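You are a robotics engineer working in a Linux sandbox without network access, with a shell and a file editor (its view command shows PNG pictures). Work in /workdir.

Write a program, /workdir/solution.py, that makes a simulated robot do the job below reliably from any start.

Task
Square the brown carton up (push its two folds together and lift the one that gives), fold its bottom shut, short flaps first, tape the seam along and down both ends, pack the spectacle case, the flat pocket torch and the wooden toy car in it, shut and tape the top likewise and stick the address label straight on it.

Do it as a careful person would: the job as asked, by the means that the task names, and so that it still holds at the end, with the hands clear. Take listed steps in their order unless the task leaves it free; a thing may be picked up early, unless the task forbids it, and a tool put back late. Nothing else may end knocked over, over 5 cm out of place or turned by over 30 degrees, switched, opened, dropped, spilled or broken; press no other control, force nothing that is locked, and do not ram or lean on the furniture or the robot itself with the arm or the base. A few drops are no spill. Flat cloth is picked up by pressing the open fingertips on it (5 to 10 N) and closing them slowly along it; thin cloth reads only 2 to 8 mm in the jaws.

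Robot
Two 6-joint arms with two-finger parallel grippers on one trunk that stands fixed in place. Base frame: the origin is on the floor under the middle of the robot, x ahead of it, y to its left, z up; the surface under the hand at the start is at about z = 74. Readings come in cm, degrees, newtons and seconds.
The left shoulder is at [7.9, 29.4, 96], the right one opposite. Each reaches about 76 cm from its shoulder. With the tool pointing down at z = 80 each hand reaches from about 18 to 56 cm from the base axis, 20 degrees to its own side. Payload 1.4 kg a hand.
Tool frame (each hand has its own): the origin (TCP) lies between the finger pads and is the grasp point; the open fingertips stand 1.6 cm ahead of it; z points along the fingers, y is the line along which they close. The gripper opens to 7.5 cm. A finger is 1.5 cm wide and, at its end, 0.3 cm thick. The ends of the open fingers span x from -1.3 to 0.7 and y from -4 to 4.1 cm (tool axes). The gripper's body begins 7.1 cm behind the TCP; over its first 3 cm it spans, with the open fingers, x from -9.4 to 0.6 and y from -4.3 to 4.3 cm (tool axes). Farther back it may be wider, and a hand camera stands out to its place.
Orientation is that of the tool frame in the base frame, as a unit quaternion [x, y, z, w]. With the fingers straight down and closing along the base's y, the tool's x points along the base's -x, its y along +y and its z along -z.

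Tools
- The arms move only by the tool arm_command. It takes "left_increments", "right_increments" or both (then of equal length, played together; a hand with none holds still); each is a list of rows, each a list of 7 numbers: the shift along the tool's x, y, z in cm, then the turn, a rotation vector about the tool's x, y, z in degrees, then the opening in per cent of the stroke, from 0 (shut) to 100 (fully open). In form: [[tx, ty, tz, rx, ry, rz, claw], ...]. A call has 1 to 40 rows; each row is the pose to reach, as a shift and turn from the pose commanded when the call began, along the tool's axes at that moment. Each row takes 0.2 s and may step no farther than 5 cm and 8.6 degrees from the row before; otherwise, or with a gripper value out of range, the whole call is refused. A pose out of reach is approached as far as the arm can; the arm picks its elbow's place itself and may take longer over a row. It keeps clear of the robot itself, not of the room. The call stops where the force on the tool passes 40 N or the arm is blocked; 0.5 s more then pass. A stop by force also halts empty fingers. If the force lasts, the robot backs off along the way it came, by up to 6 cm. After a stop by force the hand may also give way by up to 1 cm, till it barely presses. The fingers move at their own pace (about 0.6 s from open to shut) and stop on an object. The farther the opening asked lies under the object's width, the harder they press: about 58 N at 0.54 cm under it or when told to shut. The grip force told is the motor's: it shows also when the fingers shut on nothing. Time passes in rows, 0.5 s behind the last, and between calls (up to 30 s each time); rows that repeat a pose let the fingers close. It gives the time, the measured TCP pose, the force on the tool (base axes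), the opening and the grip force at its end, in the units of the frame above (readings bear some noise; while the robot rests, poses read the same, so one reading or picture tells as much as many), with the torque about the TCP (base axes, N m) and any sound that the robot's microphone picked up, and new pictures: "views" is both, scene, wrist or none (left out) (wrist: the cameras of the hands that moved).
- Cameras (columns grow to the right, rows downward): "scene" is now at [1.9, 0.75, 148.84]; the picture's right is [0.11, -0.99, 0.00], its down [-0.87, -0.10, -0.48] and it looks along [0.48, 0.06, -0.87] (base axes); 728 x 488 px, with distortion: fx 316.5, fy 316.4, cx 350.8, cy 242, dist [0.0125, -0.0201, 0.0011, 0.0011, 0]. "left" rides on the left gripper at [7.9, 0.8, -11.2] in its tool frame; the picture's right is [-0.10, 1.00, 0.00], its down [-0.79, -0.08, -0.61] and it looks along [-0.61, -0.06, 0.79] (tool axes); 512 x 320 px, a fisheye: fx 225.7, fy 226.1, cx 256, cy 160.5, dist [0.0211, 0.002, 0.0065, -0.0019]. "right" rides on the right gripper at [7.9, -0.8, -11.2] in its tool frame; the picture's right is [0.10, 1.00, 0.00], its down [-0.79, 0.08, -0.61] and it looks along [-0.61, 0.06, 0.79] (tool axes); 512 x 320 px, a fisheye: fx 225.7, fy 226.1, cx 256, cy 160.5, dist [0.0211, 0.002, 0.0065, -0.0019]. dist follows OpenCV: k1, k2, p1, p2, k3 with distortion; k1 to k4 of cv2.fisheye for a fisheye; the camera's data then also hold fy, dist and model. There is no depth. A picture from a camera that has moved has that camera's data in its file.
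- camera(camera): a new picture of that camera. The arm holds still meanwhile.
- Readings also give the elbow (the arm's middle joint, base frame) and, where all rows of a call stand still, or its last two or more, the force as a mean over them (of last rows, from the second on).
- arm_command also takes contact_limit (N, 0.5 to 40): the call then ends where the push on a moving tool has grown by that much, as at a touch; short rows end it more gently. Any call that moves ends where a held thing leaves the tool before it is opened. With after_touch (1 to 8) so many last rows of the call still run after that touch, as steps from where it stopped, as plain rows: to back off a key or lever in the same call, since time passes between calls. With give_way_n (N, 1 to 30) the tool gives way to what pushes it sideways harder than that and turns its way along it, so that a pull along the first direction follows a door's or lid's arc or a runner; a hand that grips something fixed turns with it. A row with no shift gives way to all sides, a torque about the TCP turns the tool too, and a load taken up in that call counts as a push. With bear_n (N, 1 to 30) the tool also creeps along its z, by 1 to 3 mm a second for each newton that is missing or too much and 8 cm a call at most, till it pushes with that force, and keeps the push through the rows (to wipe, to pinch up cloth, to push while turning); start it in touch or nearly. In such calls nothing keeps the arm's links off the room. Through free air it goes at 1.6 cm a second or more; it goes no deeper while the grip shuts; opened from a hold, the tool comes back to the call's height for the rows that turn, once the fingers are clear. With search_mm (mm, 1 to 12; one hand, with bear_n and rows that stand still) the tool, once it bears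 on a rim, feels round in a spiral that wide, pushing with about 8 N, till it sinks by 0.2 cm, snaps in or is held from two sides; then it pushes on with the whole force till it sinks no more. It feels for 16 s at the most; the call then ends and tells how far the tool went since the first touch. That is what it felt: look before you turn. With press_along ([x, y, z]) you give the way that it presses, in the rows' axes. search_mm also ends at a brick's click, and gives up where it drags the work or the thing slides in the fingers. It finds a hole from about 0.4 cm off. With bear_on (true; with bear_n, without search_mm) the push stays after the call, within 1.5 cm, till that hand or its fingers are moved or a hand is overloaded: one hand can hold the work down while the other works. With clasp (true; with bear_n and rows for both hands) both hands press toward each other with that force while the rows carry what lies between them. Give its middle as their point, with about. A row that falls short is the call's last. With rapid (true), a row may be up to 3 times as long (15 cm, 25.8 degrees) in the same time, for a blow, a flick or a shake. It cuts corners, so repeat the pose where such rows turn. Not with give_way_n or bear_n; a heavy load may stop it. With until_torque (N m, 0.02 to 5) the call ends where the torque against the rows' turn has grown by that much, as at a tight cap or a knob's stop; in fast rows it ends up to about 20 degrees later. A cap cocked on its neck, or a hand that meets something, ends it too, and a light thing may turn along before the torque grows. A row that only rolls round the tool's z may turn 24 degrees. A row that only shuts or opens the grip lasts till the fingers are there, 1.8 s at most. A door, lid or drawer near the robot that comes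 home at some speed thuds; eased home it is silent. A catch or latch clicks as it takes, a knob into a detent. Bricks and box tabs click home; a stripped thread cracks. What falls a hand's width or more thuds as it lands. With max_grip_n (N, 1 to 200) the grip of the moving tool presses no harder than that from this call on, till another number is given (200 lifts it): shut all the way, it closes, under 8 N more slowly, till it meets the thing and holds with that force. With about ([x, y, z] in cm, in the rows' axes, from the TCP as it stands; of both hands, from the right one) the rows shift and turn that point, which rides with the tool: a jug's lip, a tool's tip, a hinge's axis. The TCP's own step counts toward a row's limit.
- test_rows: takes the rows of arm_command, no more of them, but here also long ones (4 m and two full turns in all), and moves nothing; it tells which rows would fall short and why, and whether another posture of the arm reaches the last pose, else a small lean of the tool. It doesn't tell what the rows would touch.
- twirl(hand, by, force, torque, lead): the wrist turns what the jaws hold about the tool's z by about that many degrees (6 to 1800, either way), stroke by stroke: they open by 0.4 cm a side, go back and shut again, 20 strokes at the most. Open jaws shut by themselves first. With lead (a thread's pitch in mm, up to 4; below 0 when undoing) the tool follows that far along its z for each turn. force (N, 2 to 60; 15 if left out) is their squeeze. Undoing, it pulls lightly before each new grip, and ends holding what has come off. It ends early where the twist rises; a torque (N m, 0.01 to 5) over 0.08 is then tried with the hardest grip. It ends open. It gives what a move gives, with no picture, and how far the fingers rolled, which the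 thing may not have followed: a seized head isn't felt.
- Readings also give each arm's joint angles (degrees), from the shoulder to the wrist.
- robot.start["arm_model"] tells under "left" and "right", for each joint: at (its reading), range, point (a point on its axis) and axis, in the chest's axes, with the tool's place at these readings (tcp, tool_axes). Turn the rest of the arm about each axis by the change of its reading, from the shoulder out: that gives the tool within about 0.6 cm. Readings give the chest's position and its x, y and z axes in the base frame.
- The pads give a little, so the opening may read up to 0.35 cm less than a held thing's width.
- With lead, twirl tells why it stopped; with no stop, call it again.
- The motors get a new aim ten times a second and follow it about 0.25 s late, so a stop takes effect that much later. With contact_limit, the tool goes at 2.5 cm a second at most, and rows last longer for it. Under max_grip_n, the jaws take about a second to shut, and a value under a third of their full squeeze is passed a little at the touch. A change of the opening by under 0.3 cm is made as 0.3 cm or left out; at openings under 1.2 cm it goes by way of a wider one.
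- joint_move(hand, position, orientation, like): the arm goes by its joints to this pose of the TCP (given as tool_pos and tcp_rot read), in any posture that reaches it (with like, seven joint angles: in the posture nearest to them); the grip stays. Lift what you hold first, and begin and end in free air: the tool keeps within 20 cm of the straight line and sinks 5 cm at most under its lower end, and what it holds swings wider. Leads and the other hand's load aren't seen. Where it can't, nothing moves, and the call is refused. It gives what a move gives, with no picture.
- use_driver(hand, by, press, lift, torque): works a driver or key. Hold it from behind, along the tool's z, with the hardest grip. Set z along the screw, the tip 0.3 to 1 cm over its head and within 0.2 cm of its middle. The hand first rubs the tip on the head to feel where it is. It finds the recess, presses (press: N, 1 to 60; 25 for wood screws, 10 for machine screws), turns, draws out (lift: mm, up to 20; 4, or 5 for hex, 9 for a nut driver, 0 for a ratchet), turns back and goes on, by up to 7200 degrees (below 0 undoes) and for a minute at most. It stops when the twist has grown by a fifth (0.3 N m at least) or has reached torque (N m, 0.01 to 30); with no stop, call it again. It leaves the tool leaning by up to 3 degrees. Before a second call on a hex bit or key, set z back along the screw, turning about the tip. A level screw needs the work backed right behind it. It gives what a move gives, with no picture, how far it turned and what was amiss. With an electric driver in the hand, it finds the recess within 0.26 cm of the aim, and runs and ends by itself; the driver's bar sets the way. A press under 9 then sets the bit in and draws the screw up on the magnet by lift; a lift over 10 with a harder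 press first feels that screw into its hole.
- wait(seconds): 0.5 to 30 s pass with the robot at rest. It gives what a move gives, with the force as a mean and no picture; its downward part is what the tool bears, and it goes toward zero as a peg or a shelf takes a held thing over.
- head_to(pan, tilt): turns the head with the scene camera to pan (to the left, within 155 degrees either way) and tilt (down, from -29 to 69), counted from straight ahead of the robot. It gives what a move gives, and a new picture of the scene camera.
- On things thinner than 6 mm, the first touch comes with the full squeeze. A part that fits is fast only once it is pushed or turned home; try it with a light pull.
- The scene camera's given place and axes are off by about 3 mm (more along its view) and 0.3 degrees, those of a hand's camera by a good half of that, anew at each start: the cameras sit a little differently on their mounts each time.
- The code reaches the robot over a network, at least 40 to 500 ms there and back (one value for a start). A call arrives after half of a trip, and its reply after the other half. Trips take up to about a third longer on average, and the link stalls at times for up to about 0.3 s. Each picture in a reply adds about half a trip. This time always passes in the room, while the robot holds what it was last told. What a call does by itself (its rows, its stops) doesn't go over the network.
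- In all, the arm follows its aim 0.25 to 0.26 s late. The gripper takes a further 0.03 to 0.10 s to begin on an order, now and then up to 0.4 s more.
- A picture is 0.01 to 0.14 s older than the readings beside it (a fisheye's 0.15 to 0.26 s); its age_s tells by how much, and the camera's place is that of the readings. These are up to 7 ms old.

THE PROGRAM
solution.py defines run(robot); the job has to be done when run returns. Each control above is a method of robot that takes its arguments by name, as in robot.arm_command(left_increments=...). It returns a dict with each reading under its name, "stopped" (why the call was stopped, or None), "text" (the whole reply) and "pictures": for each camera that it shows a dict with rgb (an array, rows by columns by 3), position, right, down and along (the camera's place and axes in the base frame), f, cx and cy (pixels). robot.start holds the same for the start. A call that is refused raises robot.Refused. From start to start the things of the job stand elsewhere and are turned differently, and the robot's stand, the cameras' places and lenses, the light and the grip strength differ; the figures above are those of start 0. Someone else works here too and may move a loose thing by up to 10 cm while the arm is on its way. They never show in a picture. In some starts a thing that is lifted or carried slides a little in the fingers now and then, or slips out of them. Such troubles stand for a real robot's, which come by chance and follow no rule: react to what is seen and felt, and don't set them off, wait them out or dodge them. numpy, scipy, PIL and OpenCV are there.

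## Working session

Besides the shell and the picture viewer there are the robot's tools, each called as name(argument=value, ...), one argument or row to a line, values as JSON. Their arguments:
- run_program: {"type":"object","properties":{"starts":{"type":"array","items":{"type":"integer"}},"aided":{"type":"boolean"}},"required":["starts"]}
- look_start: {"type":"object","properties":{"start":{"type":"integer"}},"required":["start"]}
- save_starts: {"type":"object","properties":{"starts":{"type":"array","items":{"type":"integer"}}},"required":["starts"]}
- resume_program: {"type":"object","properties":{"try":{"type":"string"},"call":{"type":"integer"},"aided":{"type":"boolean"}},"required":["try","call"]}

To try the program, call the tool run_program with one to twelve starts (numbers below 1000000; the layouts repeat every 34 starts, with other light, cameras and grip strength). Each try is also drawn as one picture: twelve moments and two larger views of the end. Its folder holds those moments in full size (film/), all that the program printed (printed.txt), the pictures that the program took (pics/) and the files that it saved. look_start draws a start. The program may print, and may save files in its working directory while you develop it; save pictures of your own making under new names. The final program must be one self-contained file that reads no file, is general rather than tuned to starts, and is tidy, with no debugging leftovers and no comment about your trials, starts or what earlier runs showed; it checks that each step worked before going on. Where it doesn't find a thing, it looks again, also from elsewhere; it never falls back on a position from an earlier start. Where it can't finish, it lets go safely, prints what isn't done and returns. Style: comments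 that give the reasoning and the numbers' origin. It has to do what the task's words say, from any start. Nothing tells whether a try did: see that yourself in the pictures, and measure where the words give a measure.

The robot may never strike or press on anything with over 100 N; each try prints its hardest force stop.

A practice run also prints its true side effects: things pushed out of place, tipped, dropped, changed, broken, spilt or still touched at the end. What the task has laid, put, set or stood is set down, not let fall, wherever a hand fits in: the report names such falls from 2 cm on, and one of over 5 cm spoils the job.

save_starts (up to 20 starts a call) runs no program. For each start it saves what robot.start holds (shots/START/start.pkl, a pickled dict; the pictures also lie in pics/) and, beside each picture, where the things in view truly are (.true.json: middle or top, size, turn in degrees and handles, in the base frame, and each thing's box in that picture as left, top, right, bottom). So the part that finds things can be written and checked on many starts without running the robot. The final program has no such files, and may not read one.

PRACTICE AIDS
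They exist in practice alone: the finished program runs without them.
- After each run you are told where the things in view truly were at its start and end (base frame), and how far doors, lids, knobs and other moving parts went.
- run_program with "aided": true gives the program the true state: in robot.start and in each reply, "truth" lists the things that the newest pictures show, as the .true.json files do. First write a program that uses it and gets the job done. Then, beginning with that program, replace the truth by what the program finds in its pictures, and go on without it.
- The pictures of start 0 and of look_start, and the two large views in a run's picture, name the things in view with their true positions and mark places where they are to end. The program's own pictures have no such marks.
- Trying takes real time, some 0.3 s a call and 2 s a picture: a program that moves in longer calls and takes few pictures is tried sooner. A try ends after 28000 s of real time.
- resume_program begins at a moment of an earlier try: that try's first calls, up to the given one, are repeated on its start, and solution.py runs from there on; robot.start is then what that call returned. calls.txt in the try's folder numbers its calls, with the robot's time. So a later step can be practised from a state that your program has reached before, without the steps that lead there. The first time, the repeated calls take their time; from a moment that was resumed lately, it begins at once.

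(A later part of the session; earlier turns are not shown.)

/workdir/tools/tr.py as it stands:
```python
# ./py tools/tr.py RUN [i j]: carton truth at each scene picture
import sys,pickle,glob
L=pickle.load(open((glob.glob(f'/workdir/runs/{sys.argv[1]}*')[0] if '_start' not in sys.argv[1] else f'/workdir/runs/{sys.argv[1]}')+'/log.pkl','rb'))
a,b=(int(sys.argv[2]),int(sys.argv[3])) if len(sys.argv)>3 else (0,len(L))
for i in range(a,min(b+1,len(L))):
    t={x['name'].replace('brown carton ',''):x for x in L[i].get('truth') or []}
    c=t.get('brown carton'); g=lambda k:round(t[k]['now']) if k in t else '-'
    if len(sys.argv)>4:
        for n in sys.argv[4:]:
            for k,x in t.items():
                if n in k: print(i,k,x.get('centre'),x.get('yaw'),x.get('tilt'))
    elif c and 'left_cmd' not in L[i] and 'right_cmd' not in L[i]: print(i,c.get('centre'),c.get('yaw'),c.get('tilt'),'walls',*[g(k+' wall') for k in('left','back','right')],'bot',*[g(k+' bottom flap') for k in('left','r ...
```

```bash
cd /workdir; sed -n 321,565p src/steps4.py
```

```text
        if job.carton.upper[k] < 48:
            iron_short_flap(job, k, last)
            see_again(job)
    for k, step in ((1, shut_far_flap), (3, shut_near_flap)):
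        if job.carton.upper[k] < 28:
            step(job)
        if job.carton.upper[k] < 48:
            iron_long_flaps(job)


# ---------------------------------------------------------------- taping
END = LENGTH / 2 + CARD + ROLLER  # from the carton's middle to the roller on an end wall
TAIL = 4.8  # the tape goes about so far down the ends on the leaflet
WALL_SWERVE = 0.45  # on the left end, the play in the wrist lets the roller go so much farther from the robot than it reads


class Seam:
    """The roller's place is given by how far it is along the seam, from the middle toward the left end, and how high
    over the top. The gun hangs nose down and leans back by so many degrees."""

    def __init__(self, carton):
        self.top, self.way = carton.middle + (HEIGHT / 2 + CARD) * Z, -carton.seam
        self.across, self.grip = carton.across, TAPING_GRIP
        self.line = self.aside = 0.0  # across the seam: where the roller should read, and where it is told to go for that

    def hand(self, along, height, lean, forward=0.0, down=0.0):
        """The command for that pose of the gun, with these pushes (N) at the roller."""
        nose = self.way * sin(lean) - Z * cos(lean)
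        G = pose(self.top + along * self.way + self.aside * self.across + height * Z, frame(cross(Z, self.way), x=nose))
        return loaded("right", G @ self.grip, (forward * self.way - down * Z, G[:3, 3]), (GUN_WEIGHT * Z, apply(G, GUN_MIDDLE)))

    def roller(self, job):
        p = (job.at("right") @ inv(self.grip))[:3, 3] - self.top
        return p @ self.way, p[2], p @ self.across

    def go(self, job, *stages, step=0.6, **options):
        """As the gun leans, the soft wrist lets the roller stray by up to 2 cm, so each move steers it back to its line."""
        self.aside = np.clip(self.aside + np.clip(0.8 * (self.line - self.roller(job)[2]), -1.5, 1.5), -4, 4)
        job.move("right", *[self.hand(*stage) for stage in stages], step=step, turn=3, **options)
        return self.roller(job)[:2]

    def centre(self, job, height):
        """Tape sticks only with the roller within 1.5 cm of the seam, which is about how far it strays from its reading.
        So the head compares the roller's black near end, 2.4 cm from its middle, with the seam ahead of it."""
        sight, here = job.look(), pose(self.top + self.roller(job)[0] * self.way, frame(Z, x=self.way))
        end, black = sight.dark_line(here @ pose([1, 2.4, height]), 9, 2, ~sight.mask("blue"))
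        seam, sharp = sight.dark_line(here @ pose(7 * X), 8, 4, sight.mask("card"))
        if TRACE: print("   centre %.1f %.2f %.1f %.2f" % (end, black, seam, sharp))
        if black > 0.2:
            self.line = np.clip(self.roller(job)[2] + end - (seam if sharp > 0.06 else 0), -2.5, 2.5)


def pin_plan(job, seam, lean):
    """The left finger ends on the far long flap, clear of the gun's way over the left half. That is at the end of the
    arm's reach, so they come down slantwise."""
    run = [(1, ROLLER, -10), (5, ROLLER, -25), (8, ROLLER, lean), (END + 2.5, ROLLER, lean), (END + 2, -TAIL, lean),
           (END + 5, -TAIL, lean + 20)]
    mates = job.shapes("right", [seam.hand(*stage) for stage in run[:1] + run])
    carton = job.carton

    def way(along, aside, *slope):
        pin = pointing(seam.top + along * seam.way + aside * carton.across, *slope)
        return [shifted(pin, 4.5 * Z - 2.5 * outward("left", pin))] + [pin] * len(run)

    def cost(along, aside, pitch, azimuth, roll):
        return 0.003 * abs(roll) + 0.05 * abs(along - 3) + 0.06 * (42 - pitch) + 0.5 * abs(aside - 6)

    choices = [(0, 3, 5, 7, 9), (6, 5, 6.7), (20, 27, 35, 42), range(-120, -59, 10), (0, -45, 45, -90, 90)]
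    return feasible(job.choose("left", way, choices, cost, 1.5, opening=0, skip=["carton"], work=[carton.blocks()] * len(mates),
                               mates=mates), "hold the carton for the tape", -6)


def begin_strip(job, seam):
    """Up the right end and along half of the seam.

    The head cannot see that end. This tells whether it sounded right there: tape rips where a strip begins and as it
    is laid, and it snaps where a strip ends.
    """
    go = partial(seam.go, job)
    job.travel("right", seam.hand(-10, ROLLER + 2.5, 4), 0.6)
    seam.centre(job, seam.roller(job)[1])
    go((-END - 4, ROLLER + 2, 0), (-END - 6, -1, 4), (-END - 6, -TAIL, 8), step=1.5)
    since, middle = len(job.heard), seam.line
    # The wrist gives 1.4 cm a newton along the seam, so a push finds the wall wherever it exactly is.
    wall = go((-END, -TAIL, 8, 3), step=1, hold=2)[0]
    for push, aside in ((4.5, 0), (6, 0), (6, -0.8), (6, 0.8), (7, 0)):
        seam.line = middle + aside
        wall = go((wall, -TAIL, 8, push), hold=2)[0]
        go((wall, -TAIL + 1.8, 8, push), hold=1)
        whole = "rip" in job.heard[since:]
        if TRACE: print("   wall", len(LOG) - 1, push, aside, whole)
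        if whole:
            break
        go((wall, -TAIL + 1.8, 8, 0), (wall, -TAIL, 8, 0), step=1)
    since = len(job.heard)
    go((wall, -2, 8, push))
    for height in np.arange(-1.6, 5.5, 0.4):
        if go((wall, height, 8, 4))[0] > wall + 1.5:
            break
    else:
        raise Stopped("the roller does not get over the carton's edge")
    # The strip ends if the roller goes on for more than about 3 cm round the edge without pressing.
    level = go((wall + 1.8, height, 8, 0, 5), hold=2)[1]
    level = go((wall + 4, level, 6, 0, 5))[1]
    seam.centre(job, ROLLER)
    level = go((-4, level, -3, 0, 5))[1]
    whole = whole and "snap" not in job.heard[since:]
    level = go((1, level, -10, 0, 5))[1]
    # The gun lies up to 3 cm farther forward or back in the fingers than meant, which shows in the top's height.
    seam.grip = pose((ROLLER - level) * X) @ seam.grip
    job.load["right"] = filled(gun_blocks(inv(seam.grip)))
    return whole


def shift_hold(job, seam, lean):
    """Half the seam holds the flaps, so the left hand can make way."""
    lead, pin = pin_plan(job, seam, lean).way[:2]
    job.move("left", shifted(job.at("left"), 2 * Z + 2 * seam.way), shifted(job.at("left"), 5 * Z + 6 * seam.way))
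    job.opening["left"] = 0
    job.travel("left", lead)
    job.move("left", job.ahead("left", shifted(pin, 1.5 * Z)), step=1.2)
    job.press("left", pin, -15 * Z)


def round_the_edge(job, seam, lean):
    """Rolls on till the roller sinks. Gives its reading along the seam there, and the one for the top's height."""
    go, level = partial(seam.go, job), ROLLER
    # The wrist's play changes with the lean, so the gun takes the lean for the end wall while it still feels the top.
    for along, tilt in ((4, -24), (6, -38), (7.5, lean), (8.7, lean)):
        level = go((along, level, tilt, 0, 5))[1]
    for along in np.arange(END - 3, END + 4.5, 0.8):
        end, height = go((along, level, lean, 0, 5.5), step=0.4)
        if height < level - 1.1:
            return end, level - ROLLER
    raise Stopped("the roller does not get to the carton's edge")


def end_strip(job, seam, lean):
    """Along the rest of the seam and down the left end, where the blade cuts the tape as the gun is tilted up."""
    go = partial(seam.go, job)
    seam.centre(job, ROLLER)
    end, under = round_the_edge(job, seam, lean)
    seam.line = middle = seam.line - WALL_SWERVE
    # A roller that came back less than 1.2 cm under the top would ride up on the edge again. If it does, it comes lower.
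    under -= max(0, go((end + 0.3, under - 1.2, lean))[1] - under + 1.2)
    end = go((end, under - 1.2, lean), (end - 2.5, under - 1.2, lean, -3), hold=2)[0]
    for push, aside in ((4, 0), (6, 0), (6, -0.9), (6, 0.9)):
        seam.line = middle + aside
        if go((end, under - 1.1, lean, -push - 0.5), hold=2)[1] > under + 0.5:
            if TRACE: print("   rides up", len(LOG) - 1)
            under -= 0.8
            go((end, under + 2, lean, 0, 4), (end + 1.5, under + 2, lean, 0, 4), (end + 1.5, under - 1.2, lean), hold=1)
            go((end, under - 1.2, lean, -3), hold=2)
        since = len(job.heard)
        go((end, under - TAIL + 0.2, lean, -push))
        if TRACE: print("   end", len(LOG) - 1, push, aside, job.heard[since:])
        if "rip" in job.heard[since:] or aside > 0:
            break
        go((end, under - TAIL, lean), (end, under - 1.1, lean), step=1)
    since = len(job.heard)
    for tilt in range(lean + 8, lean + 27, 6):
        go((end, under - TAIL + 0.2, tilt, -3.5))
        if "snap" in job.heard[since:]:
            break
    go((end + 6, under - TAIL, tilt), (end + 6, 6, tilt / 2), step=1.5)


def draw_tape(job):
    """Lays one strip. On the left end the gun leans as far back as the wrist allows, which keeps the blade off the wall."""
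    seam = Seam(job.carton)
    whole = begin_strip(job, seam)
    stages = [(8, ROLLER), (END, -1), (END, -TAIL)]
    lean = next((a for a in (-52, -49, -46) if all(solve("right", seam.hand(*s, a, -2.5))[1] > 3 for s in stages)), -44)
    shift_hold(job, seam, lean)
    end_strip(job, seam, lean)
    return whole


def tape_shows(job):
    """Whether the head sees tape on every centimetre of the seam and of the first 3 cm down the left end."""
    carton, sight = job.carton, job.look()
    top = carton.middle + (HEIGHT / 2 + CARD) * Z
    spots = [top + along * carton.seam for along in range(-10, 11)]
    spots += [top - (LENGTH / 2 + CARD) * carton.seam - down * Z for down in (0, 1, 2, 3)]
    px = sight.project([[p + aside * carton.across for aside in (-1, 0, 1)] for p in spots]).round().astype(int)
    return bool(sight.mask("tape")[px[..., 1], px[..., 0]].any(1).all())


@again_if_missed
@again_if_lost
def tape_once(job, name):
    """If the roller goes astray, the gun has slid in the fingers, and the next try takes it afresh."""
    def grip(gun):
        if room_for_taping_grip(job, gun) < -1:
            raise Missed("cannot reach the tape gun")
        return TAPING_GRIP

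    ready_gun(job)
    slide_to(job, taping_place(job), 2.2, 4)
    take_gun(job, grip)
    carton, since = job.carton, len(job.heard)
    try:
        press_long_flaps(job)
        if differ(job.carton.T, carton.T, 3.5, 7):
            raise Failed("the carton has been pushed away")
        whole = draw_tape(job)
    except Failed as trouble:
        if TRACE: print("   taping:", trouble)
        if job.carton.upper is None and job.heard[since:].count("rip") < 5:
            job.put_carton(job.carton.but(upper=carton.upper))
        if isinstance(trouble, Slipped):
            raise
        whole = False
        along, height, _ = Seam(carton).roller(job)
        if room(job.body("right"), job.blocks["carton"]) < 3:
            job.move("right", shifted(job.at("right"), 5 * Z + (-2 if along > 0 > height else 3) * carton.seam), step=1.5)
    if room(job.body("left"), job.blocks["carton"]) < 3:
        job.back_off("left")
    if not whole:
        job.park("left")
    set_down(job, "right")
    return whole


def tape_seam(job):
    """Tapes the folded end while the left hand holds it shut, and goes over it again if the strip has a gap."""
    for _ in range(4):
        if job.carton.upper and min(job.carton.upper) < 40:
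            iron_long_flaps(job)
        whole = tape_once(job, "tape gun")
        job.park("left")
        see_long_flaps(job)
        if whole and tape_shows(job):
            return
    raise Failed("the tape does not cover the seam")
```

```bash
cd /workdir; cat src/steps2.py
```

```text
# ---------------------------------------------------------------- loose things
HOVER = 4.5  # the finger ends then pass 2 cm over the tallest of the goods


def good_grip(end, lean, along=0.0, side=0.0):
    """The hand across a thing's width, leaning toward one end, with the finger ends 1.1 cm over the table."""
    R = rot(X, side) @ frame(vec(end * sin(lean), 0, -cos(lean)), x=-end * X)
    return pose([-end * along, 0, 1.1 + 1.6 * cos(lean) + 0.6 * sin(abs(lean)) + 2 * sin(abs(side))], R)


def gun_grip(lean, along, flip, side=0.0):
    """The hand on the gun's handle, leaning toward the roller. With flip -1 the camera is on the roller's side."""
    return pose([along, HANDLE_Y, -0.3 + sin(abs(side))], rot(X, side) @ frame(vec(sin(lean), 0, -cos(lean)), y=flip * Y))


# Only with this grip, near the roll and with the camera forward, does the wrist reach all along the seam.
TAPING_GRIP = gun_grip(20, -19.5, -1)


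def come_down(T):
    return [shifted(T, HOVER * Z), T]


def take(job, name, plan, widths, force):
    """Picks a thing up and gives the hand and its grip, which plan(place) chooses.

    The hand's own camera has the last word, as the thing may have been moved and the hand is not quite where it reads.
    """
    from_afar, fresh = job.places[name], False
    for _ in range(6):
        place = job.places[name]
        hand, grip = plan(place)
        job.opening[hand] = OPEN
        job.travel(hand, come_down(place @ grip)[0])
        if not job.find(name, job.look(hand)) and not fresh:
            job.search(name)
            moved, from_afar, fresh = differ(job.places[name], from_afar, 1, 5), job.places[name], True
            if not moved:
                job.put(name, place)
            continue
        fresh = False
        over, goal = come_down(job.places[name] @ grip)
        planned, score = (job.rate(hand, come_down(low), OPEN, list(job.blocks)) for low in (place @ grip, goal))
        if differ(goal, place @ grip, 2.5, 15) or score < min(0.8, planned - 0.6):
            continue
        job.settle({hand: over}, turn=True)
        with contextlib.suppress(Stopped):
            job.move(hand, job.ahead(hand, goal), step=1.2)
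        if job.at(hand)[2, 3] > goal[2, 3] + 1.1:
            # A finger has come down on something, so another grip is tried.
            job.missed.append(goal)
            job.move(hand, over)
            continue
        job.settle({hand: goal}, 0.4)
        job.jaws(hand, 0, max_grip_n=force)
        if widths[0] < job.width(hand) < widths[1]:
            job.held[hand] = name, grip, job.places[name]
            job.remove(name)
            job.missed.clear()
            job.load[hand] = filled(KINDS[name].blocks(inv(grip)))
            return hand, grip
        let_go(job, hand)
    raise Failed("cannot get hold of the " + name)


def let_go(job, hand, opening=OPEN, rise=HOVER + 1):
    job.held.pop(hand, None)
    job.load[hand] = job.load[hand][:0]
    job.jaws(hand, opening, max_grip_n=200)
    if rise:
        job.move(hand, shifted(job.aim[hand], rise * Z))


def set_down(job, hand, place=None, grip=None):
    """Lays a held thing at a place, or else back where it was."""
    name, old_grip, old_place = job.held[hand]
    place, grip = old_place if place is None else place, old_grip if grip is None else grip
    over, goal = come_down(place @ grip)
    job.travel(hand, over, 0.75)
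    job.move(hand, shifted(goal, 1.2 * Z), step=1.5)
    job.move(hand, shifted(job.ahead(hand, goal), -0.1 * Z), step=0.6, hold=1)
    let_go(job, hand)
    job.put(name, place)
    job.park(hand)


def again_if_lost(step):
    """Repeats a step with a loose thing if that slipped out of the fingers, once it is found again."""
    def repeated(job, name, *args):
        for left in range(3, -1, -1):
            try:
                return step(job, name, *args)
            except Slipped:
                if not left or not job.held:
                    raise
                let_go(job, *job.held, rise=2)
                job.search(name)
    return repeated


def good_grips(job, name, place, hand, upright=False):
    """The grips with which a hand can take a good there, the best first, each with its score."""
    found = []
    choices = [(0, 6), [0], [0]] if upright else [(0, 15, 30, 42, 50), np.linspace(0, GOODS[name][1][0] / 2 - 2, 3), (0, -12, 12)]
    for end, lean, along, side in itertools.product((1, -1), *choices):
        grip, cost = good_grip(end, lean, along, side), 0.015 * lean + 0.3 * along + 0.08 * abs(side)
        score = min(2.0, job.rate(hand, come_down(place @ grip), OPEN, [name], floor=-3)) - cost
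        if score > -4:
            found.append(Plan(score, hand, grip))
    return sorted(found, key=lambda plan: -plan.score)


def take_good(job, name, plan):
    width = GOODS[name][1][1]
    # The car's body is 1.7 cm narrower than its wheels.
    hand, grip = take(job, name, plan, (width - 2.3, width + 0.7), 35)
    job.move(hand, shifted(job.aim[hand], HOVER * Z), step=1.5)
    return hand, grip


def out_of_the_way(job, name, place):
    """How far a thing at this place is from the room that the work needs."""
    spheres = filled(KINDS[name].blocks(place))
    free = room(spheres, [bench_room(job)])
    return min(free, apart(spheres, job.reserved) - 1) if len(job.reserved) and free > -9 else free


def lies_clear(job, name, place):
    """The gun's handle may jut out over the table's edge, for the gun rests on its roll."""
    blocks = KINDS[name].blocks(place)
    return job.inside_edge(corners(blocks[0])) > 1.5 and room(filled(blocks), job.others(name)) > 2


def moving_plan(job, name, wanted, pull=0.0):
    """The hand, the grip and the nearest free spot that is wanted(place) for one of the goods.

    Spots count for less where neither hand takes things easily; with a pull, also where the right one does not.
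    """
    def cost(i):
        left, right = (max(0, math.dist(spots[i][:2, 3], BASE[hand][:2]) - easy) for hand, easy in zip(HANDS, (53, 43)))
        return 0.015 * math.dist(spots[i][:2, 3], start[:2, 3]) + 0.15 * min(left, right) + pull * right

    start, best = job.places[name], Plan(-99.0, None, None)
    spots = [lying(*spot) for spot in itertools.product(range(22, 62, 3), range(-9, 52, 3), range(0, 360, 30))]
    suits = lru_cache(None)(lambda i: lies_clear(job, name, spots[i]) and wanted(spots[i]))
    for score, hand, grip in sorted((plan for hand in HANDS for plan in good_grips(job, name, start, hand)[:6]),
                                    key=lambda plan: -plan.score):
        if score > best.score + 0.5:
            plan = job.choose(hand, lambda i: solve(hand, spots[i] @ grip)[1] > 3 and suits(i) and come_down(spots[i] @ grip),
                              [range(len(spots))], cost, enough=2.0, opening=OPEN, skip=[name],
                              mates=job.shapes(other(hand), [PARKED[other(hand)]] * 2))
            if min(score, plan.score) > best.score:
                best = Plan(min(score, plan.score), (hand, grip), spots[plan.choice[0]])
    return best


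@again_if_lost
def move_good(job, name, *wishes):
    """If something is moved meanwhile, the chosen spot may be taken, and the good goes back where it was."""
    plans = []

    def plan(place):
        plans.append(feasible(moving_plan(job, name, *wishes), "move the " + name, -4))
        job.park(other(plans[-1].choice[0]))
        return plans[-1].choice

    hand, grip = take_good(job, name, plan)
    job.travel(hand, come_down(plans[-1].way @ grip)[0], 0.75)
    quiet = job.review(job.look())
    set_down(job, hand, plans[-1].way if quiet else None)
    job.search(*[name] if quiet else [good for good in GOODS if good in job.places])


def gun_at(x, y, yaw):
    """The lying gun whose handle is gripped at (x, y)."""
    return lying(x, y, yaw) @ pose([19.5, -HANDLE_Y, GUN_HALF])


def take_gun(job, plan):
    """The place from which the gun is first taken is its home. The head tells that better than the hand's camera."""
    places = []

    def noted(place):
        places.append(place)
        return "right", plan(place)

    take(job, "tape gun", noted, (1.6, 3.0), 200)
    if job.gun_home is None:
        job.gun_home = places[-1]
    job.move("right", shifted(job.aim["right"], (HOVER + 1) * Z), step=1.5)


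@again_if_lost
def move_gun(job, name, goals):
    """Lays the gun at the first of the goals that the hand reaches well, with a grip that suits both places.

    Where the handle lies across the arm's reach, the hand has to lean sideways; the jaws then turn the gun with them.
    """
    plans = []

    def plan(place):
        def way(i, lean, along, flip, first, last):
            return come_down(place @ gun_grip(lean, along, flip, first)) + come_down(goals[i] @ gun_grip(lean, along, flip, last))

        def cost(i, lean, along, flip, first, last):
            return 0.1 * i + 0.01 * abs(lean - 20) - 0.15 * (along + 21) + 0.06 * (abs(first) + abs(last))

        choices = [range(len(goals)), range(-10, 51, 10), (-21, -24, -26), (1, -1), (0, -9, 9, -18, 18, -28), (0, -8, 8)]
        plans.append(feasible(job.choose("right", way, choices, cost, enough=1.5, opening=OPEN, skip=[name]), "move the tape gun"))
        return gun_grip(*plans[-1].choice[1:5])

    take_gun(job, plan)
    i, lean, along, flip, _, last = plans[-1].choice
    set_down(job, "right", goals[i], gun_grip(lean, along, flip, last))


def gun_ready(job):
    """The spot nearest to the gun, out of the way, where it can be taken with the taping grip."""
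    start = (job.places["tape gun"] @ TAPING_GRIP)[:2, 3]

    def way(*place):
        gun = gun_at(*place)
        good = solve("right", gun @ TAPING_GRIP)[1] > 4 and lies_clear(job, "tape gun", gun)
        good = good and out_of_the_way(job, "tape gun", gun) > 1.5
        return good and come_down(gun @ TAPING_GRIP) + come_down(gun @ gun_grip(30, -21, 1))

    return job.choose("right", way, [range(20, 50, 2), range(-78, -44, 2), range(-20, 91, 10)], enough=2.0, opening=OPEN,
                      cost=lambda x, y, yaw: 0.02 * math.dist((x, y), start) + 0.005 * abs(yaw), skip=["tape gun"])


def room_for_taping_grip(job, gun):
    return job.rate("right", come_down(gun @ TAPING_GRIP), OPEN, ["tape gun"])


def ready_gun(job):
    """Moves the gun out of the way and within reach of the taping grip, unless it lies so."""
    gun = job.places["tape gun"]
    if out_of_the_way(job, "tape gun", gun) < 0 or room_for_taping_grip(job, gun) < 0.6:
        spot = gun_at(*feasible(gun_ready(job), "lay the tape gun ready").choice)
        move_gun(job, "tape gun", [spot])


def cut_off(job, name):
    """Whether a good lies where the hands can take it only as long as no carton stands on the bench."""
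    def easiest():
        return max((plan.score for hand in HANDS for plan in good_grips(job, name, job.places[name], hand)), default=-9)

    now, job.blocks["bench"] = easiest(), Carton(job.bench).resting().hull()
    later = easiest()
    del job.blocks["bench"]
    return later < -0.6 and now > later + 0.5


def make_room(job):
    """Moves aside the loose things that are in the way, or would be out of reach later. Tells whether there were any."""
    names = [name for name in LOOSE if name in job.places
             and (out_of_the_way(job, name, job.places[name]) < 0 or name in GOODS and cut_off(job, name))]
    for name in sorted(names, key=lambda n: -job.places[n][1, 3]):
        if name in GOODS:
            move_good(job, name, lambda place: out_of_the_way(job, name, place) > 2.5)
        else:
            ready_gun(job)
    return bool(names)


def return_gun(job):
    """Lays the gun back where it was, or as near to that as the hand reaches."""
    home, middle = job.gun_home, apply(job.gun_home, GUN_MIDDLE)
    nearer = -outward("right", pose(middle))
    for tries, leeway in enumerate((2, 3.2, 3.6, 4.2)):
        job.search("tape gun")
        if not differ(job.places["tape gun"] @ pose(GUN_MIDDLE), home @ pose(GUN_MIDDLE), leeway, 5.5 * leeway):
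            return
        if tries < 3:
            move_gun(job, "tape gun", [shifted(turned(home, Z, turn, middle), by * nearer)
                                       for by in (0, 1.2, 2.4) for turn in (0, -8, -16)])
    raise Failed("the tape gun is not back in its place")
```

```bash
cd /workdir; for a in "210 228 240" "213 416 424" "213 460 470" "224 272 282" "218 244 251"; do set -- $a; echo "--- $a"; ./py tools/lg.py 092_start$1 $2 $3 | cut -c1-150; ./py tools/tr.py 092_start$1 $2 $(($3+12)) gun | uniq -f1; done; grep -n "def travel" -A62 src/arms.py
```

```text
--- 210 228 240
228 t539 l tip [ 38.3 -14.  100.4] lag [-0.   0.1 -0.4] az -50 p 35 y [ 0.8  0.6 -0. ] F [ 1. -0. -1.] w 7.49 
229 t543 l tip [ 38.4 -14.3  92.8] lag [ 3.2 -4.3  5.3] az -50 p 34 y [ 0.8  0.7 -0. ] F [-0.  1. 17.] w 7.49 
230 t544 l tip [ 38.6 -14.3  93. ] lag [ 2.9 -3.8  4.8] az -50 p 34 y [ 0.8  0.7 -0. ] F [ 1.  0. 15.] w 3.51 
234 t550 r tip [ 52.7 -57.7  97.3] lag [ -1.1 -28.7 -19.2] az 8 p 49 y [ 0.8 -0.1  0.7] F [ 1. -0. -0.] w 0.0 
235 t552 r tip [ 52.6 -57.7  97.3] lag [-0. -0.  0.] az 8 p 49 y [ 0.8 -0.1  0.7] F [-1.  1.  0.] w 7.49 
236 t552 r tip [ 52.6 -57.8  99.4] lag [-0.1 -0.   0.1] az 7 p 48 y [ 0.8 -0.1  0.7] F [-3.  4. -2.] w 7.49 
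237 t554 l tip [ 40.7 -16.4 105.7] lag [ 1.2 -0.9  5.6] az -50 p 14 y [ 0.8  0.7 -0.1] F [-1.  0. -1.] w 3.51 
238 t562 l tip [10.7 51.4 89. ] lag [  1.2  -2.9 -13.3] az -15 p 80 y [-1.   0.1 -0.2] F [-0. -0.  0.] w 3.51 
239 t563 l tip [  9.5  54.2 102.2] lag [ 0.1 -0.1 -0.1] az 81 p 80 y [-1.   0.2 -0. ] F [-0. -1. -1.] w 3.51 
240 t566 r tip [  9.5 -54.3 102.4] lag [0.1 0.1 0.1] az -80 p 80 y [1.  0.1 0. ] F [ 0. -1.  0.] w 7.49 
228 blue tape gun [42.7, -70.4, 80.6] 9.0 4
238 blue tape gun [72.1, -60.5, 78.5] 91.0 138
--- 213 416 424
416 t972 r tip [ 26.9  -4.3 101.1] lag [-0.1  1.4 -0.9] az 20 p 12 y [-0.4  0.5 -0.8] F [-3.  4. -3.] w 2.18 
417 t974 r tip [ 28.3  -5.5 102.6] lag [ 0.   0.6 -0.9] az 22 p 14 y [-0.4  0.6 -0.7] F [-3.  2. -6.] w 2.18 
418 t976 r tip [ 29.1  -6.6 103.5] lag [-0.1  0.8 -1. ] az 24 p 16 y [-0.5  0.6 -0.6] F [-3.  2. -4.] w 2.18 
419 t979 r tip [ 28.5  -6.  115.6] lag [ 0.2 -0.5 -1.4] az 30 p 19 y [-0.6  0.8 -0.3] F [-1.  1. -6.] w 2.18 draw_tape
420 t982 l tip [ 44.3 -10.8  98.4] lag [ 0.1  0.  -0. ] az -94 p 39 y [ 0.8  0.3 -0.5] F [-2.  1.  0.] w 0.0 
421 t990 r tip [ 41.  -60.2  88.3] lag [-0.7 -0.9  8.8] az -19 p 78 y [ 0.6 -0.8  0.2] F [ 1. -0.  1.] w 0.0 
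422 t992 r tip [ 41.  -60.2  88.3] lag [ 0. -0.  0.] az -19 p 78 y [ 0.6 -0.8  0.2] F [-2.  0. -1.] w 7.5 
423 t993 r tip [ 41.  -60.1  90.1] lag [-0.   0.  -0.2] az -19 p 78 y [ 0.6 -0.8  0.2] F [-0.  2. -1.] w 7.5 
424 t999 l tip [  9.5  54.3 102.4] lag [ 0.1 -0.   0. ] az 80 p 80 y [-1.   0.1 -0. ] F [1. 2. 1.] w 0.0 
416 blue tape gun [26.8, -7.9, 100.3] -47.0 95
417 blue tape gun [28.2, -8.8, 101.5] -45.0 95
418 blue tape gun [29.0, -9.6, 102.1] -43.0 96
419 blue tape gun [27.8, -7.7, 113.1] -29.0 98
421 blue tape gun [43.3, -66.9, 76.9] 67.0 0
433 blue tape gun [42.9, -67.0, 77.6] 68.0 14
434 blue tape gun [42.7, -66.7, 81.4] 68.0 13
435 blue tape gun [41.2, -70.2, 81.1] 13.0 14
436 blue tape gun [41.1, -70.2, 78.3] 13.0 14
--- 213 460 470
461 t1077 l tip [ 35.3 -13.7  99.9] lag [0.2 0.1 0.1] az -48 p 35 y [ 0.7  0.7 -0. ] F [0. 0. 0.] w 7.49 
463 t1080 l tip [ 35.3 -14.4  99.8] lag [ 0.1  0.1 -0.1] az -47 p 35 y [0.7 0.7 0. ] F [-1.  2. -0.] w 7.49 
464 t1084 l tip [ 35.8 -15.6  93.5] lag [ 3.5 -5.4  6.9] az -48 p 31 y [ 0.7  0.7 -0. ] F [ 0.  1. 19.] w 7.49 
465 t1086 l tip [ 35.9 -15.7  93.9] lag [ 3.3 -4.9  6.7] az -48 p 30 y [ 0.7  0.7 -0. ] F [-0.  1. 19.] w 3.49 press_long_flaps
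466 t1090 r tip [ 47.9 -63.5  92.7] lag [ -3.7 -35.5 -23.7] az 6 p 56 y [ 0.7 -0.5  0.5] F [ 1. -1. -0.] w 0.0 
467 t1092 r tip [ 47.9 -63.6  92.7] lag [ 0. -0.  0.] az 6 p 56 y [ 0.7 -0.5  0.5] F [-1.  1. -1.] w 7.44 
468 t1092 r tip [ 47.9 -63.6  94.6] lag [-0.  -0.1 -0.2] az 6 p 56 y [ 0.7 -0.5  0.5] F [-1.  2. -1.] w 7.44 
469 t1094 l tip [ 37.6 -17.4 107.8] lag [ 1.1 -1.1  7.7] az -48 p 10 y [ 0.7  0.7 -0.1] F [-0.  1. -2.] w 3.49 
470 t1101 l tip [10.7 50.4 87.5] lag [  1.2  -4.  -14.8] az -25 p 78 y [-1.   0.1 -0.2] F [ 0.  2. -0.] w 3.49 
460 blue tape gun [40.8, -70.7, 80.6] 13.0 5
461 blue tape gun [40.8, -70.8, 80.7] 13.0 5
463 blue tape gun [40.8, -70.8, 80.7] 13.0 6
466 blue tape gun [57.4, -71.1, 76.9] 36.0 0
--- 224 272 282
272 t659 r tip [ 28.6   1.7 104.4] lag [-0.9  1.7 -0.7] az 27 p 14 y [-0.5  0.6 -0.7] F [-2.  0. -5.] w 2.18 
273 t661 r tip [ 29.8   0.2 105.6] lag [-0.9  1.6 -0.8] az 28 p 15 y [-0.5  0.6 -0.6] F [-3.  3. -6.] w 2.18 
274 t662 r tip [ 31.   -1.2 107. ] lag [-1.   1.8 -0.5] az 30 p 15 y [-0.5  0.7 -0.5] F [-2.  3. -5.] w 2.18 
275 t666 r tip [ 30.4  -1.6 119.8] lag [-0.5 -0.2 -1.4] az 35 p 18 y [-0.6  0.7 -0.3] F [ 0.  0. -2.] w 2.18 draw_tape
276 t669 l tip [45.4 -7.5 96.5] lag [ 0.1 -0.1 -0.4] az -100 p 34 y [ 0.1  0.6 -0.8] F [-1. -0.  0.] w 0.0 
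277 t677 r tip [ 49.6 -60.3  95.2] lag [ 7.4  4.2 15.7] az -21 p 60 y [ 0.7 -0.6  0.5] F [0. 0. 0.] w 0.0 
278 t679 r tip [ 49.6 -60.4  95.3] lag [-0. -0.  0.] az -21 p 60 y [ 0.7 -0.6  0.5] F [-1.  0.  1.] w 7.47 
279 t680 r tip [ 49.6 -60.3  97. ] lag [-0.1  0.  -0.3] az -21 p 60 y [ 0.7 -0.6  0.5] F [-0. -0. -2.] w 7.47 
280 t686 l tip [  9.4  54.1 102.3] lag [-0.  -0.2 -0.1] az 82 p 80 y [-1.   0.1 -0. ] F [0. 2. 0.] w 0.0 
281 t689 r tip [  9.6 -54.5 102.2] lag [ 0.2 -0.1 -0.2] az -82 p 80 y [1.  0.1 0. ] F [ 1. -1.  2.] w 7.47 
272 blue tape gun [31.2, -4.0, 100.8] -49.0 87
273 blue tape gun [32.1, -5.3, 101.4] -49.0 88
274 blue tape gun [33.0, -6.4, 102.1] -49.0 88
275 blue tape gun [31.3, -6.1, 113.5] -54.0 87
277 blue tape gun [69.4, -63.4, 76.8] 68.0 174
278 blue tape gun [69.5, -63.5, 76.7] 68.0 176
280 blue tape gun [69.1, -63.4, 76.8] 68.0 174
--- 218 244 251
244 t546 l tip [ 40.9 -13.2  91.2] lag [ 3.7 -4.   5.6] az -49 p 34 y [0.8 0.6 0. ] F [-0. -0. 17.] w 7.45 
245 t548 l tip [ 41.9 -12.6  91.3] lag [ 3.4 -3.6  5. ] az -48 p 34 y [0.8 0.7 0. ] F [ 1. -1. 13.] w 3.55 
249 t551 r tip [ 51.3 -57.3  83.3] lag [ -4.4 -28.1 -33.2] az 17 p 66 y [ 0.6 -0.8  0.2] F [ 0.  1. -1.] w 0.0 
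250 t552 r tip [ 51.3 -57.2  83.3] lag [-0.  0. -0.] az 17 p 66 y [ 0.6 -0.8  0.2] F [ 0. -0. -0.] w 7.5 
251 t553 r tip [ 51.4 -57.2  85.1] lag [ 0.1  0.1 -0.2] az 17 p 66 y [ 0.6 -0.8  0.2] F [ 1. -1. -1.] w 7.5 
244 blue tape gun [51.9, -53.9, 80.6] 28.0 4
249 blue tape gun [52.5, -57.4, 76.9] 24.0 0
261 blue tape gun [52.5, -57.1, 77.0] 24.0 2
262 blue tape gun [51.7, -57.1, 80.8] 24.0 3
263 blue tape gun [51.7, -57.2, 80.9] 24.0 4
265:    def travel(self, hand, goal, pace=1.0):
266-        """A move through free air, round whatever is known to stand there."""
267-        for _ in range(3):
268-            rows = self.rows_to(hand, goal, pace)
269-            self.play({hand: rows})
270-            # No friction or load drags a hand this far. If nothing holds it back, the robot has cut an earlier move short,
271-            # and its aim is not the one noted here.
272-            shift, turn, force = (4.5, 13, 12) if len(self.load[hand]) else (1.1, 5, 7)
273-            if not differ(self.at(hand), goal, shift, turn):
274-                return
275-            if np.linalg.norm(self.force(hand)) > force:
276-                self.move(hand, *rows[:-6:-1])
277-                raise Stopped("the %s hand has met something on its way" % hand)
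278-            self.aim[hand] = self.at(hand)
279-        # At a joint's limit the hand stays a little short.
280-        if differ(self.at(hand), goal, 2 * shift, 2 * turn):
281-            raise Failed("the %s arm does not get through" % hand)
282-
283-    def rows_to(self, hand, goal, pace):
284-        """At full pace a row is 4 cm or 8 degrees. The arm then trails by 5 cm and cuts corners, so it slows down where it
285-        has less room than that."""
286-        way, mate = self.route(hand, goal), self.body(other(hand))
287-        angles = np.vstack([np.linspace(a, b, int(np.abs(b - a).max() * 1.5) + 2)[1:] for a, b in zip(way, way[1:])])
288-        fine = [chain(hand, q)[0] for q in angles[:-1]] + [goal]
289-        paces = np.repeat([np.clip(self.clearances(hand, q, mate).min() / 5, 0.45, pace) for q in angles[::5]], 5)
290-        rows, last = [], self.aim[hand]
291-        for T, after, limits in zip(fine, fine[1:] + [None], np.outer(paces, (4, 8))):
292-            if after is None or steps(last, after, *limits) > 1:
293-                n = steps(last, T, *limits)
294-                rows += [blend(last, T, (k + 1) / n) for k in range(n)]
295-                last = T
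296-        return rows
297-
298-    def rate(self, hand, way, opening=None, skip=(), work=None, mates=None, floor=-99.0):
299-        """The least room along a way, in cm; 5 degrees to a joint's limit count as 1 cm.
300-
301-        For each pose, opening may give the jaws' width, work the blocks that the finger ends work on,
302-        and mates the other arm's balls.
303-        """
304-        blocks = [k for name, ks in self.blocks.items() if name not in skip for k in ks]
305-        solved, held = [], len(self.load[hand])
306-        worst = 99.0 if all(differ(T, bad, 1.5, 10) for T in way for bad in self.missed) else -0.5
307-        for T in way:
308-            q, margin = solve(hand, T)
309-            worst = min(worst, strictly(margin / 5))
310-            if worst <= floor:
311-                return worst
312-            solved.append(q)
313-        for i, (q, width) in enumerate(zip(solved, np.broadcast_to(opening, len(way)))):
314-            b = self.shape(hand, q, width)
315-            # The finger ends are meant to touch; what lies behind them may come close, if it must.
316-            rest = np.delete(b[held:], FINGER_ENDS, 0)
317-            near = min(room(rest, work[i] if work else ()), (rest[:, 2] - rest[:, 3]).min() - TABLE)
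318-            worst = min(worst, room(b, blocks), strictly(own_room(hand, b)), 2.5 * near)
319-            if mates:
320-                worst = min(worst, strictly(between(b, mates[i])))
321-            if worst <= floor:
322-                break
323-        return worst
324-
325-    def choose(self, hand, make, choices, cost=None, enough=3.0, **rating):
326-        """Of the ways that make() gives for the choices (if any), the one with the most room, less its cost."""
327-        best = Plan(-99.0, None, None)
```

View /workdir/runs/092_start224/film.png

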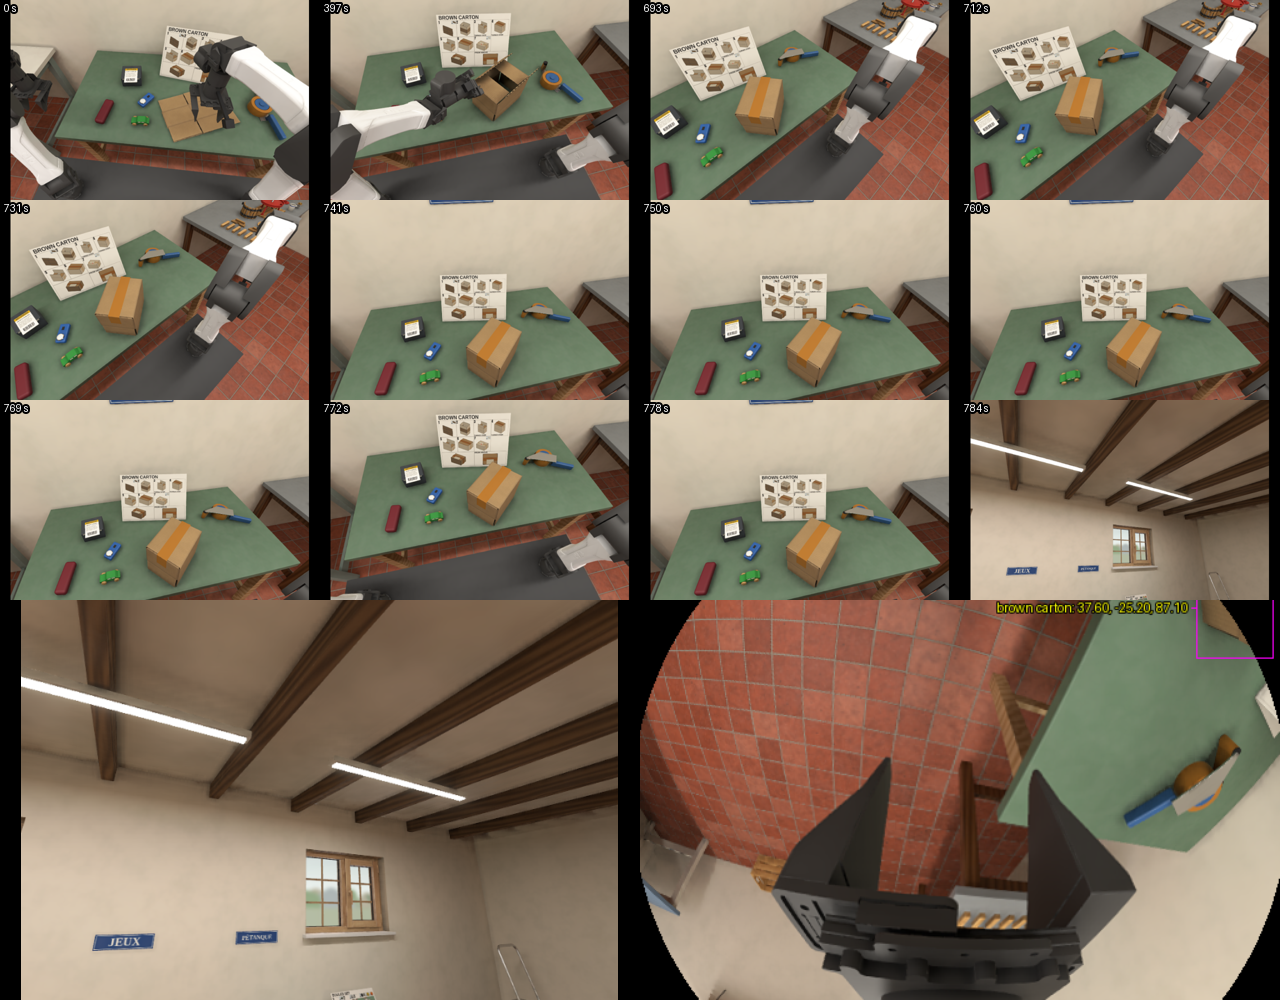

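```bash
cd /workdir; grep -v "^ *$" runs/092_start212/printed.txt | sed -n 95,135p | cut -c1-170; ./py tools/tr.py 092_start212 0 400 car | grep -v carton | uniq -f1 | tail -8; ./py tools/tr.py 092_start212 0 400 torch case| uniq -f1 | tail -3;  echo ---218; grep -v "^ *$" runs/092_start218/printed.txt | sed -n 150,186p | cut -c1-170; ./py tools/tr.py 092_start218 640 710
```

```text
   seen [ 47.4 -22.3  79.4] -57 90 moved [1.4 0.7] err [-0.1  0.1  0.2] 0 true shear [90.0] tilt 90
== spread_long_flaps #379 t820 cpu44
== turn_over #379 t820 cpu44
  plan -99.0 move the wooden toy car None -
Trouble: found no way to move the wooden toy car
   at #379  ['pack:2947', 'pack_good:2916', 'move_good:1412', 'take_good:1361', 'take:1277', 'plan:1408']
   which [np.float64(0.9368421052631579), np.float64(0.0)]
== take_stock #382 t827 cpu47
  plan -99.0 move the wooden toy car None -
Trouble: found no way to move the wooden toy car
   at #382  ['pack:2947', 'pack_good:2916', 'move_good:1412', 'take_good:1361', 'take:1277', 'plan:1408']
   which [np.float64(0.8282828282828283), np.float64(0.0)]
== take_stock #384 t827 cpu51
  plan -99.0 move the wooden toy car None -
Trouble: found no way to move the wooden toy car
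   at #384  ['pack:2947', 'pack_good:2916', 'move_good:1412', 'take_good:1361', 'take:1277', 'plan:1408']
   which [np.float64(0.8585858585858586), np.float64(0.0)]
== take_stock #386 t827 cpu55
  plan -99.0 move the wooden toy car None -
Trouble: found no way to move the wooden toy car
   at #386  ['pack:2947', 'pack_good:2916', 'move_good:1412', 'take_good:1361', 'take:1277', 'plan:1408']
   which [np.float64(0.83), np.float64(0.0)]
== take_stock #388 t827 cpu58
  plan -99.0 move the wooden toy car None -
Trouble: found no way to move the wooden toy car
   at #388  ['pack:2947', 'pack_good:2916', 'move_good:1412', 'take_good:1361', 'take:1277', 'plan:1408']
== moved tape gun #401 t862 cpu62
== return_gun #402 t862 cpu62
Not done: pack the goods; fold the top shut; tape the top; stick the label on
== done #402 t862 cpu62
0 wooden toy car [50.3, 13.2, 75.9] -11.0 0
399 spectacle case [45.7, 24.6, 75.7] 23.0 0
400 flat pocket torch [39.4, 3.9, 75.5] -151.0 0
400 spectacle case [45.7, 24.6, 75.7] 23.0 0
---218
   seen [ 46.8 -24.3  79.4] -58 88 moved [-0.2 -0.9] err [ 1.1 -0.2 -0.3] 0 true shear [89.7] tilt 92
   seen [ 47.  -24.3  79.4] -58 88 moved [0.2 0. ] err [ 1.3 -0.2 -0.3] 0 true shear [89.7] tilt 92
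   short flap 2 619 -0
== iron_short_flap #621 t1299 cpu63
   seen [ 46.8 -24.1  79.4] -57 90 moved [0.  0.2] err [ 1.3 -0.1 -0.3] 0 true shear [89.7] tilt 91
   seen [ 46.5 -23.9  79.4] -58 90 moved [-0.4  0.1] err [ 1.  -0.1 -0.3] -1 true shear [89.7] tilt 91
   seen [ 46.7 -23.7  79.4] -57 90 moved [0.3 0.2] err [ 0.9  0.1 -0. ] 0 true shear [89.7] tilt 89
   seen [ 46.9 -23.   79.4] -56 90 moved [-0.1 -0.2] err [ 0.9 -0.  -0. ] 0 true shear [89.7] tilt 90
== spread_near_flap #639 t1333 cpu64
   seen [ 46.6 -23.4  79.4] -56 90 moved [-0.3 -0.3] err [ 1.1  0.  -0.3] 0 true shear [89.8] tilt 91
== hold_short_flaps #644 t1349 cpu65
   seen [ 47.  -22.1  80.4] -50 90 moved [-0.   0.8] err [ 0.7  0.9 -0.3] 1 true shear [89.8] tilt 91
   seen [ 47.1 -22.3  80.4] -50 90 moved [ 0.1 -0.2] err [ 0.8  0.6 -0.3] 1 true shear [] tilt 91
== bend_long_flap #656 t1389 cpu66
== slide_to #656 t1389 cpu66
   seen [ 47.1 -22.3  80.4] -50 90 moved [-0.  -0.1] err [ 0.9  0.5 -0.3] 1 true shear [89.8] tilt 91
   ironed (-3, 60) 5.3 [ 8. -1. 29.]
   seen [ 46.8 -22.5  80.4] -50 90 moved [-0.3 -0.2] err [ 0.9  0.5 -0.2] 0 true shear [89.8] tilt 91
== iron_long_flaps #668 t1415 cpu67
== slide_to #668 t1415 cpu67
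   carton not seen
Trouble: lost sight of the carton
   at #677  ['shut_end:2487', 'shut_near_flap:2467', 'pinch_long_flap:2251', 'grasp_flap:1851', 'arrive:1845', 'still_there:1821', 'see_again:1815']
   seen [ 46.7 -22.3  80.4] -49 90 moved [-0.   0.2] err [ 0.8  0.7 -0.2] 1 true shear [] tilt 91
== take_stock #680 t1448 cpu69
   seen [ 46.7 -22.4  80.4] -49 90 moved [-0.  -0.1] err [ 0.8  0.7 -0.2] 1 true shear [89.8] tilt 91
   clasp 2.0 lacking 9.3 nearer 0.0 give 0.23
   clasp 2.0 lacking 8.1 nearer 0.7 give 0.23
   clasp 2.0 lacking 7.8 nearer 1.4 give 0.23
   clasp 2.0 lacking 6.9 nearer 2.1 give 0.23
   clasp 2.0 lacking 7.6 nearer 2.8 give 0.23
   carton not seen
Trouble: lost sight of the carton
   at #697  ['shut_end:2475', 'to_bench:2123', 'slide_to:2108', 'see_again:1815']
   carton not seen
Trouble: lost sight of the carton
   at #705  ['take_stock:3175', 'see_again:1815']
640 [52.3, -18.8, 79.7] -56.0 91 walls 90 90 90 bot 90 90 88 - top 47 63 -20 -16 
642 [52.3, -18.7, 79.7] -56.0 91 walls 90 90 90 bot 90 90 88 - top 47 63 -21 -16 
649 [52.0, -18.0, 79.6] -49.0 91 walls 90 90 - bot 90 90 88 90 top 86 85 33 -16 
654 [52.5, -17.7, 79.7] -51.0 91 walls 90 90 - bot 90 90 88 90 top 77 75 11 -16 
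656 [52.5, -17.7, 79.7] -51.0 91 walls - - - bot - - - - top - - - -16 slide_to
659 [52.5, -17.7, 79.7] -51.0 91 walls 90 90 90 bot 90 - 88 90 top 77 75 11 -16 
666 [52.6, -17.6, 79.2] -51.0 89 walls 90 90 90 bot 90 - 89 90 top 78 77 12 -16 
668 [52.1, -17.8, 79.6] -50.0 91 walls 90 90 90 bot 90 - 89 90 top 75 73 9 -16 slide_to
672 [52.1, -17.8, 79.6] -50.0 91 walls 90 90 90 bot 90 - 89 90 top 75 73 9 -16 
673 [52.1, -17.8, 79.6] -50.0 91 walls 90 90 90 bot 90 - 89 90 top 75 73 9 -16 
674 [52.1, -17.8, 79.6] -50.0 91 walls 90 90 90 bot 90 - 89 90 top 75 73 9 -16 
675 [52.1, -17.8, 79.6] -50.0 91 walls 90 90 90 bot 90 - 89 90 top 75 73 9 -16 
676 [52.1, -17.8, 79.6] -50.0 91 walls 90 90 90 bot 90 - 89 90 top 75 73 9 -16 
677 [52.1, -17.8, 79.6] -50.0 91 walls 90 90 90 bot 90 - 89 90 top 75 73 9 -16 
679 [52.1, -17.8, 79.6] -50.0 91 walls - - - bot - - - - top - - - -16 
680 [52.1, -17.8, 79.6] -50.0 91 walls - - - bot - - - - top - - - -16 take_stock
683 [52.1, -17.8, 79.6] -50.0 91 walls 90 90 90 bot 90 90 89 90 top 75 73 - -16 
692 [50.1, -14.8, 79.6] -53.0 91 walls 90 90 90 bot 90 90 89 - top 74 73 9 -16 
693 [50.1, -14.8, 79.6] -53.0 91 walls 90 90 90 bot 90 90 89 - top 74 72 9 -16 
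694 [50.1, -14.8, 79.6] -53.0 91 walls 90 90 90 bot 90 90 89 - top 74 72 9 -16 
695 [50.1, -14.8, 79.6] -53.0 91 walls 90 90 90 bot 90 90 89 - top 74 72 9 -16 
696 [50.1, -14.8, 79.6] -53.0 91 walls 90 90 90 bot 90 90 89 - top 74 72 9 -16 
697 [50.1, -14.8, 79.6] -53.0 91 walls 90 90 90 bot 90 90 89 - top 74 72 9 -16 
700 [51.9, -14.7, 79.6] -61.0 91 walls - - - bot - - - - top - - - - 
701 [51.9, -14.7, 79.6] -61.0 91 walls - - - bot - - - - top - - - - 
702 [51.9, -14.7, 79.6] -61.0 91 walls - - - bot - - - - top - - - - 
703 [51.9, -14.7, 79.6] -61.0 91 walls - - - bot - - - - top - - - - 
704 [51.9, -14.7, 79.6] -61.0 91 walls - - - bot - - - - top - - - - 
705 [51.9, -14.7, 79.6] -61.0 91 walls - - - bot - - - - top - - - - 
706 [51.9, -14.7, 79.6] -61.0 91 walls - - - bot - - - - top - - - - 
707 [51.9, -14.7, 79.6] -61.0 91 walls - - - bot - - - - top - - - - 
708 [51.9, -14.7, 79.6] -61.0 91 walls - - - bot - - - - top - - - - 
709 [51.9, -14.7, 79.6] -61.0 91 walls - - - bot - - - - top - - - - 
710 [51.9, -14.7, 79.6] -61.0 91 walls - - - bot - - - - top - - - - 
```

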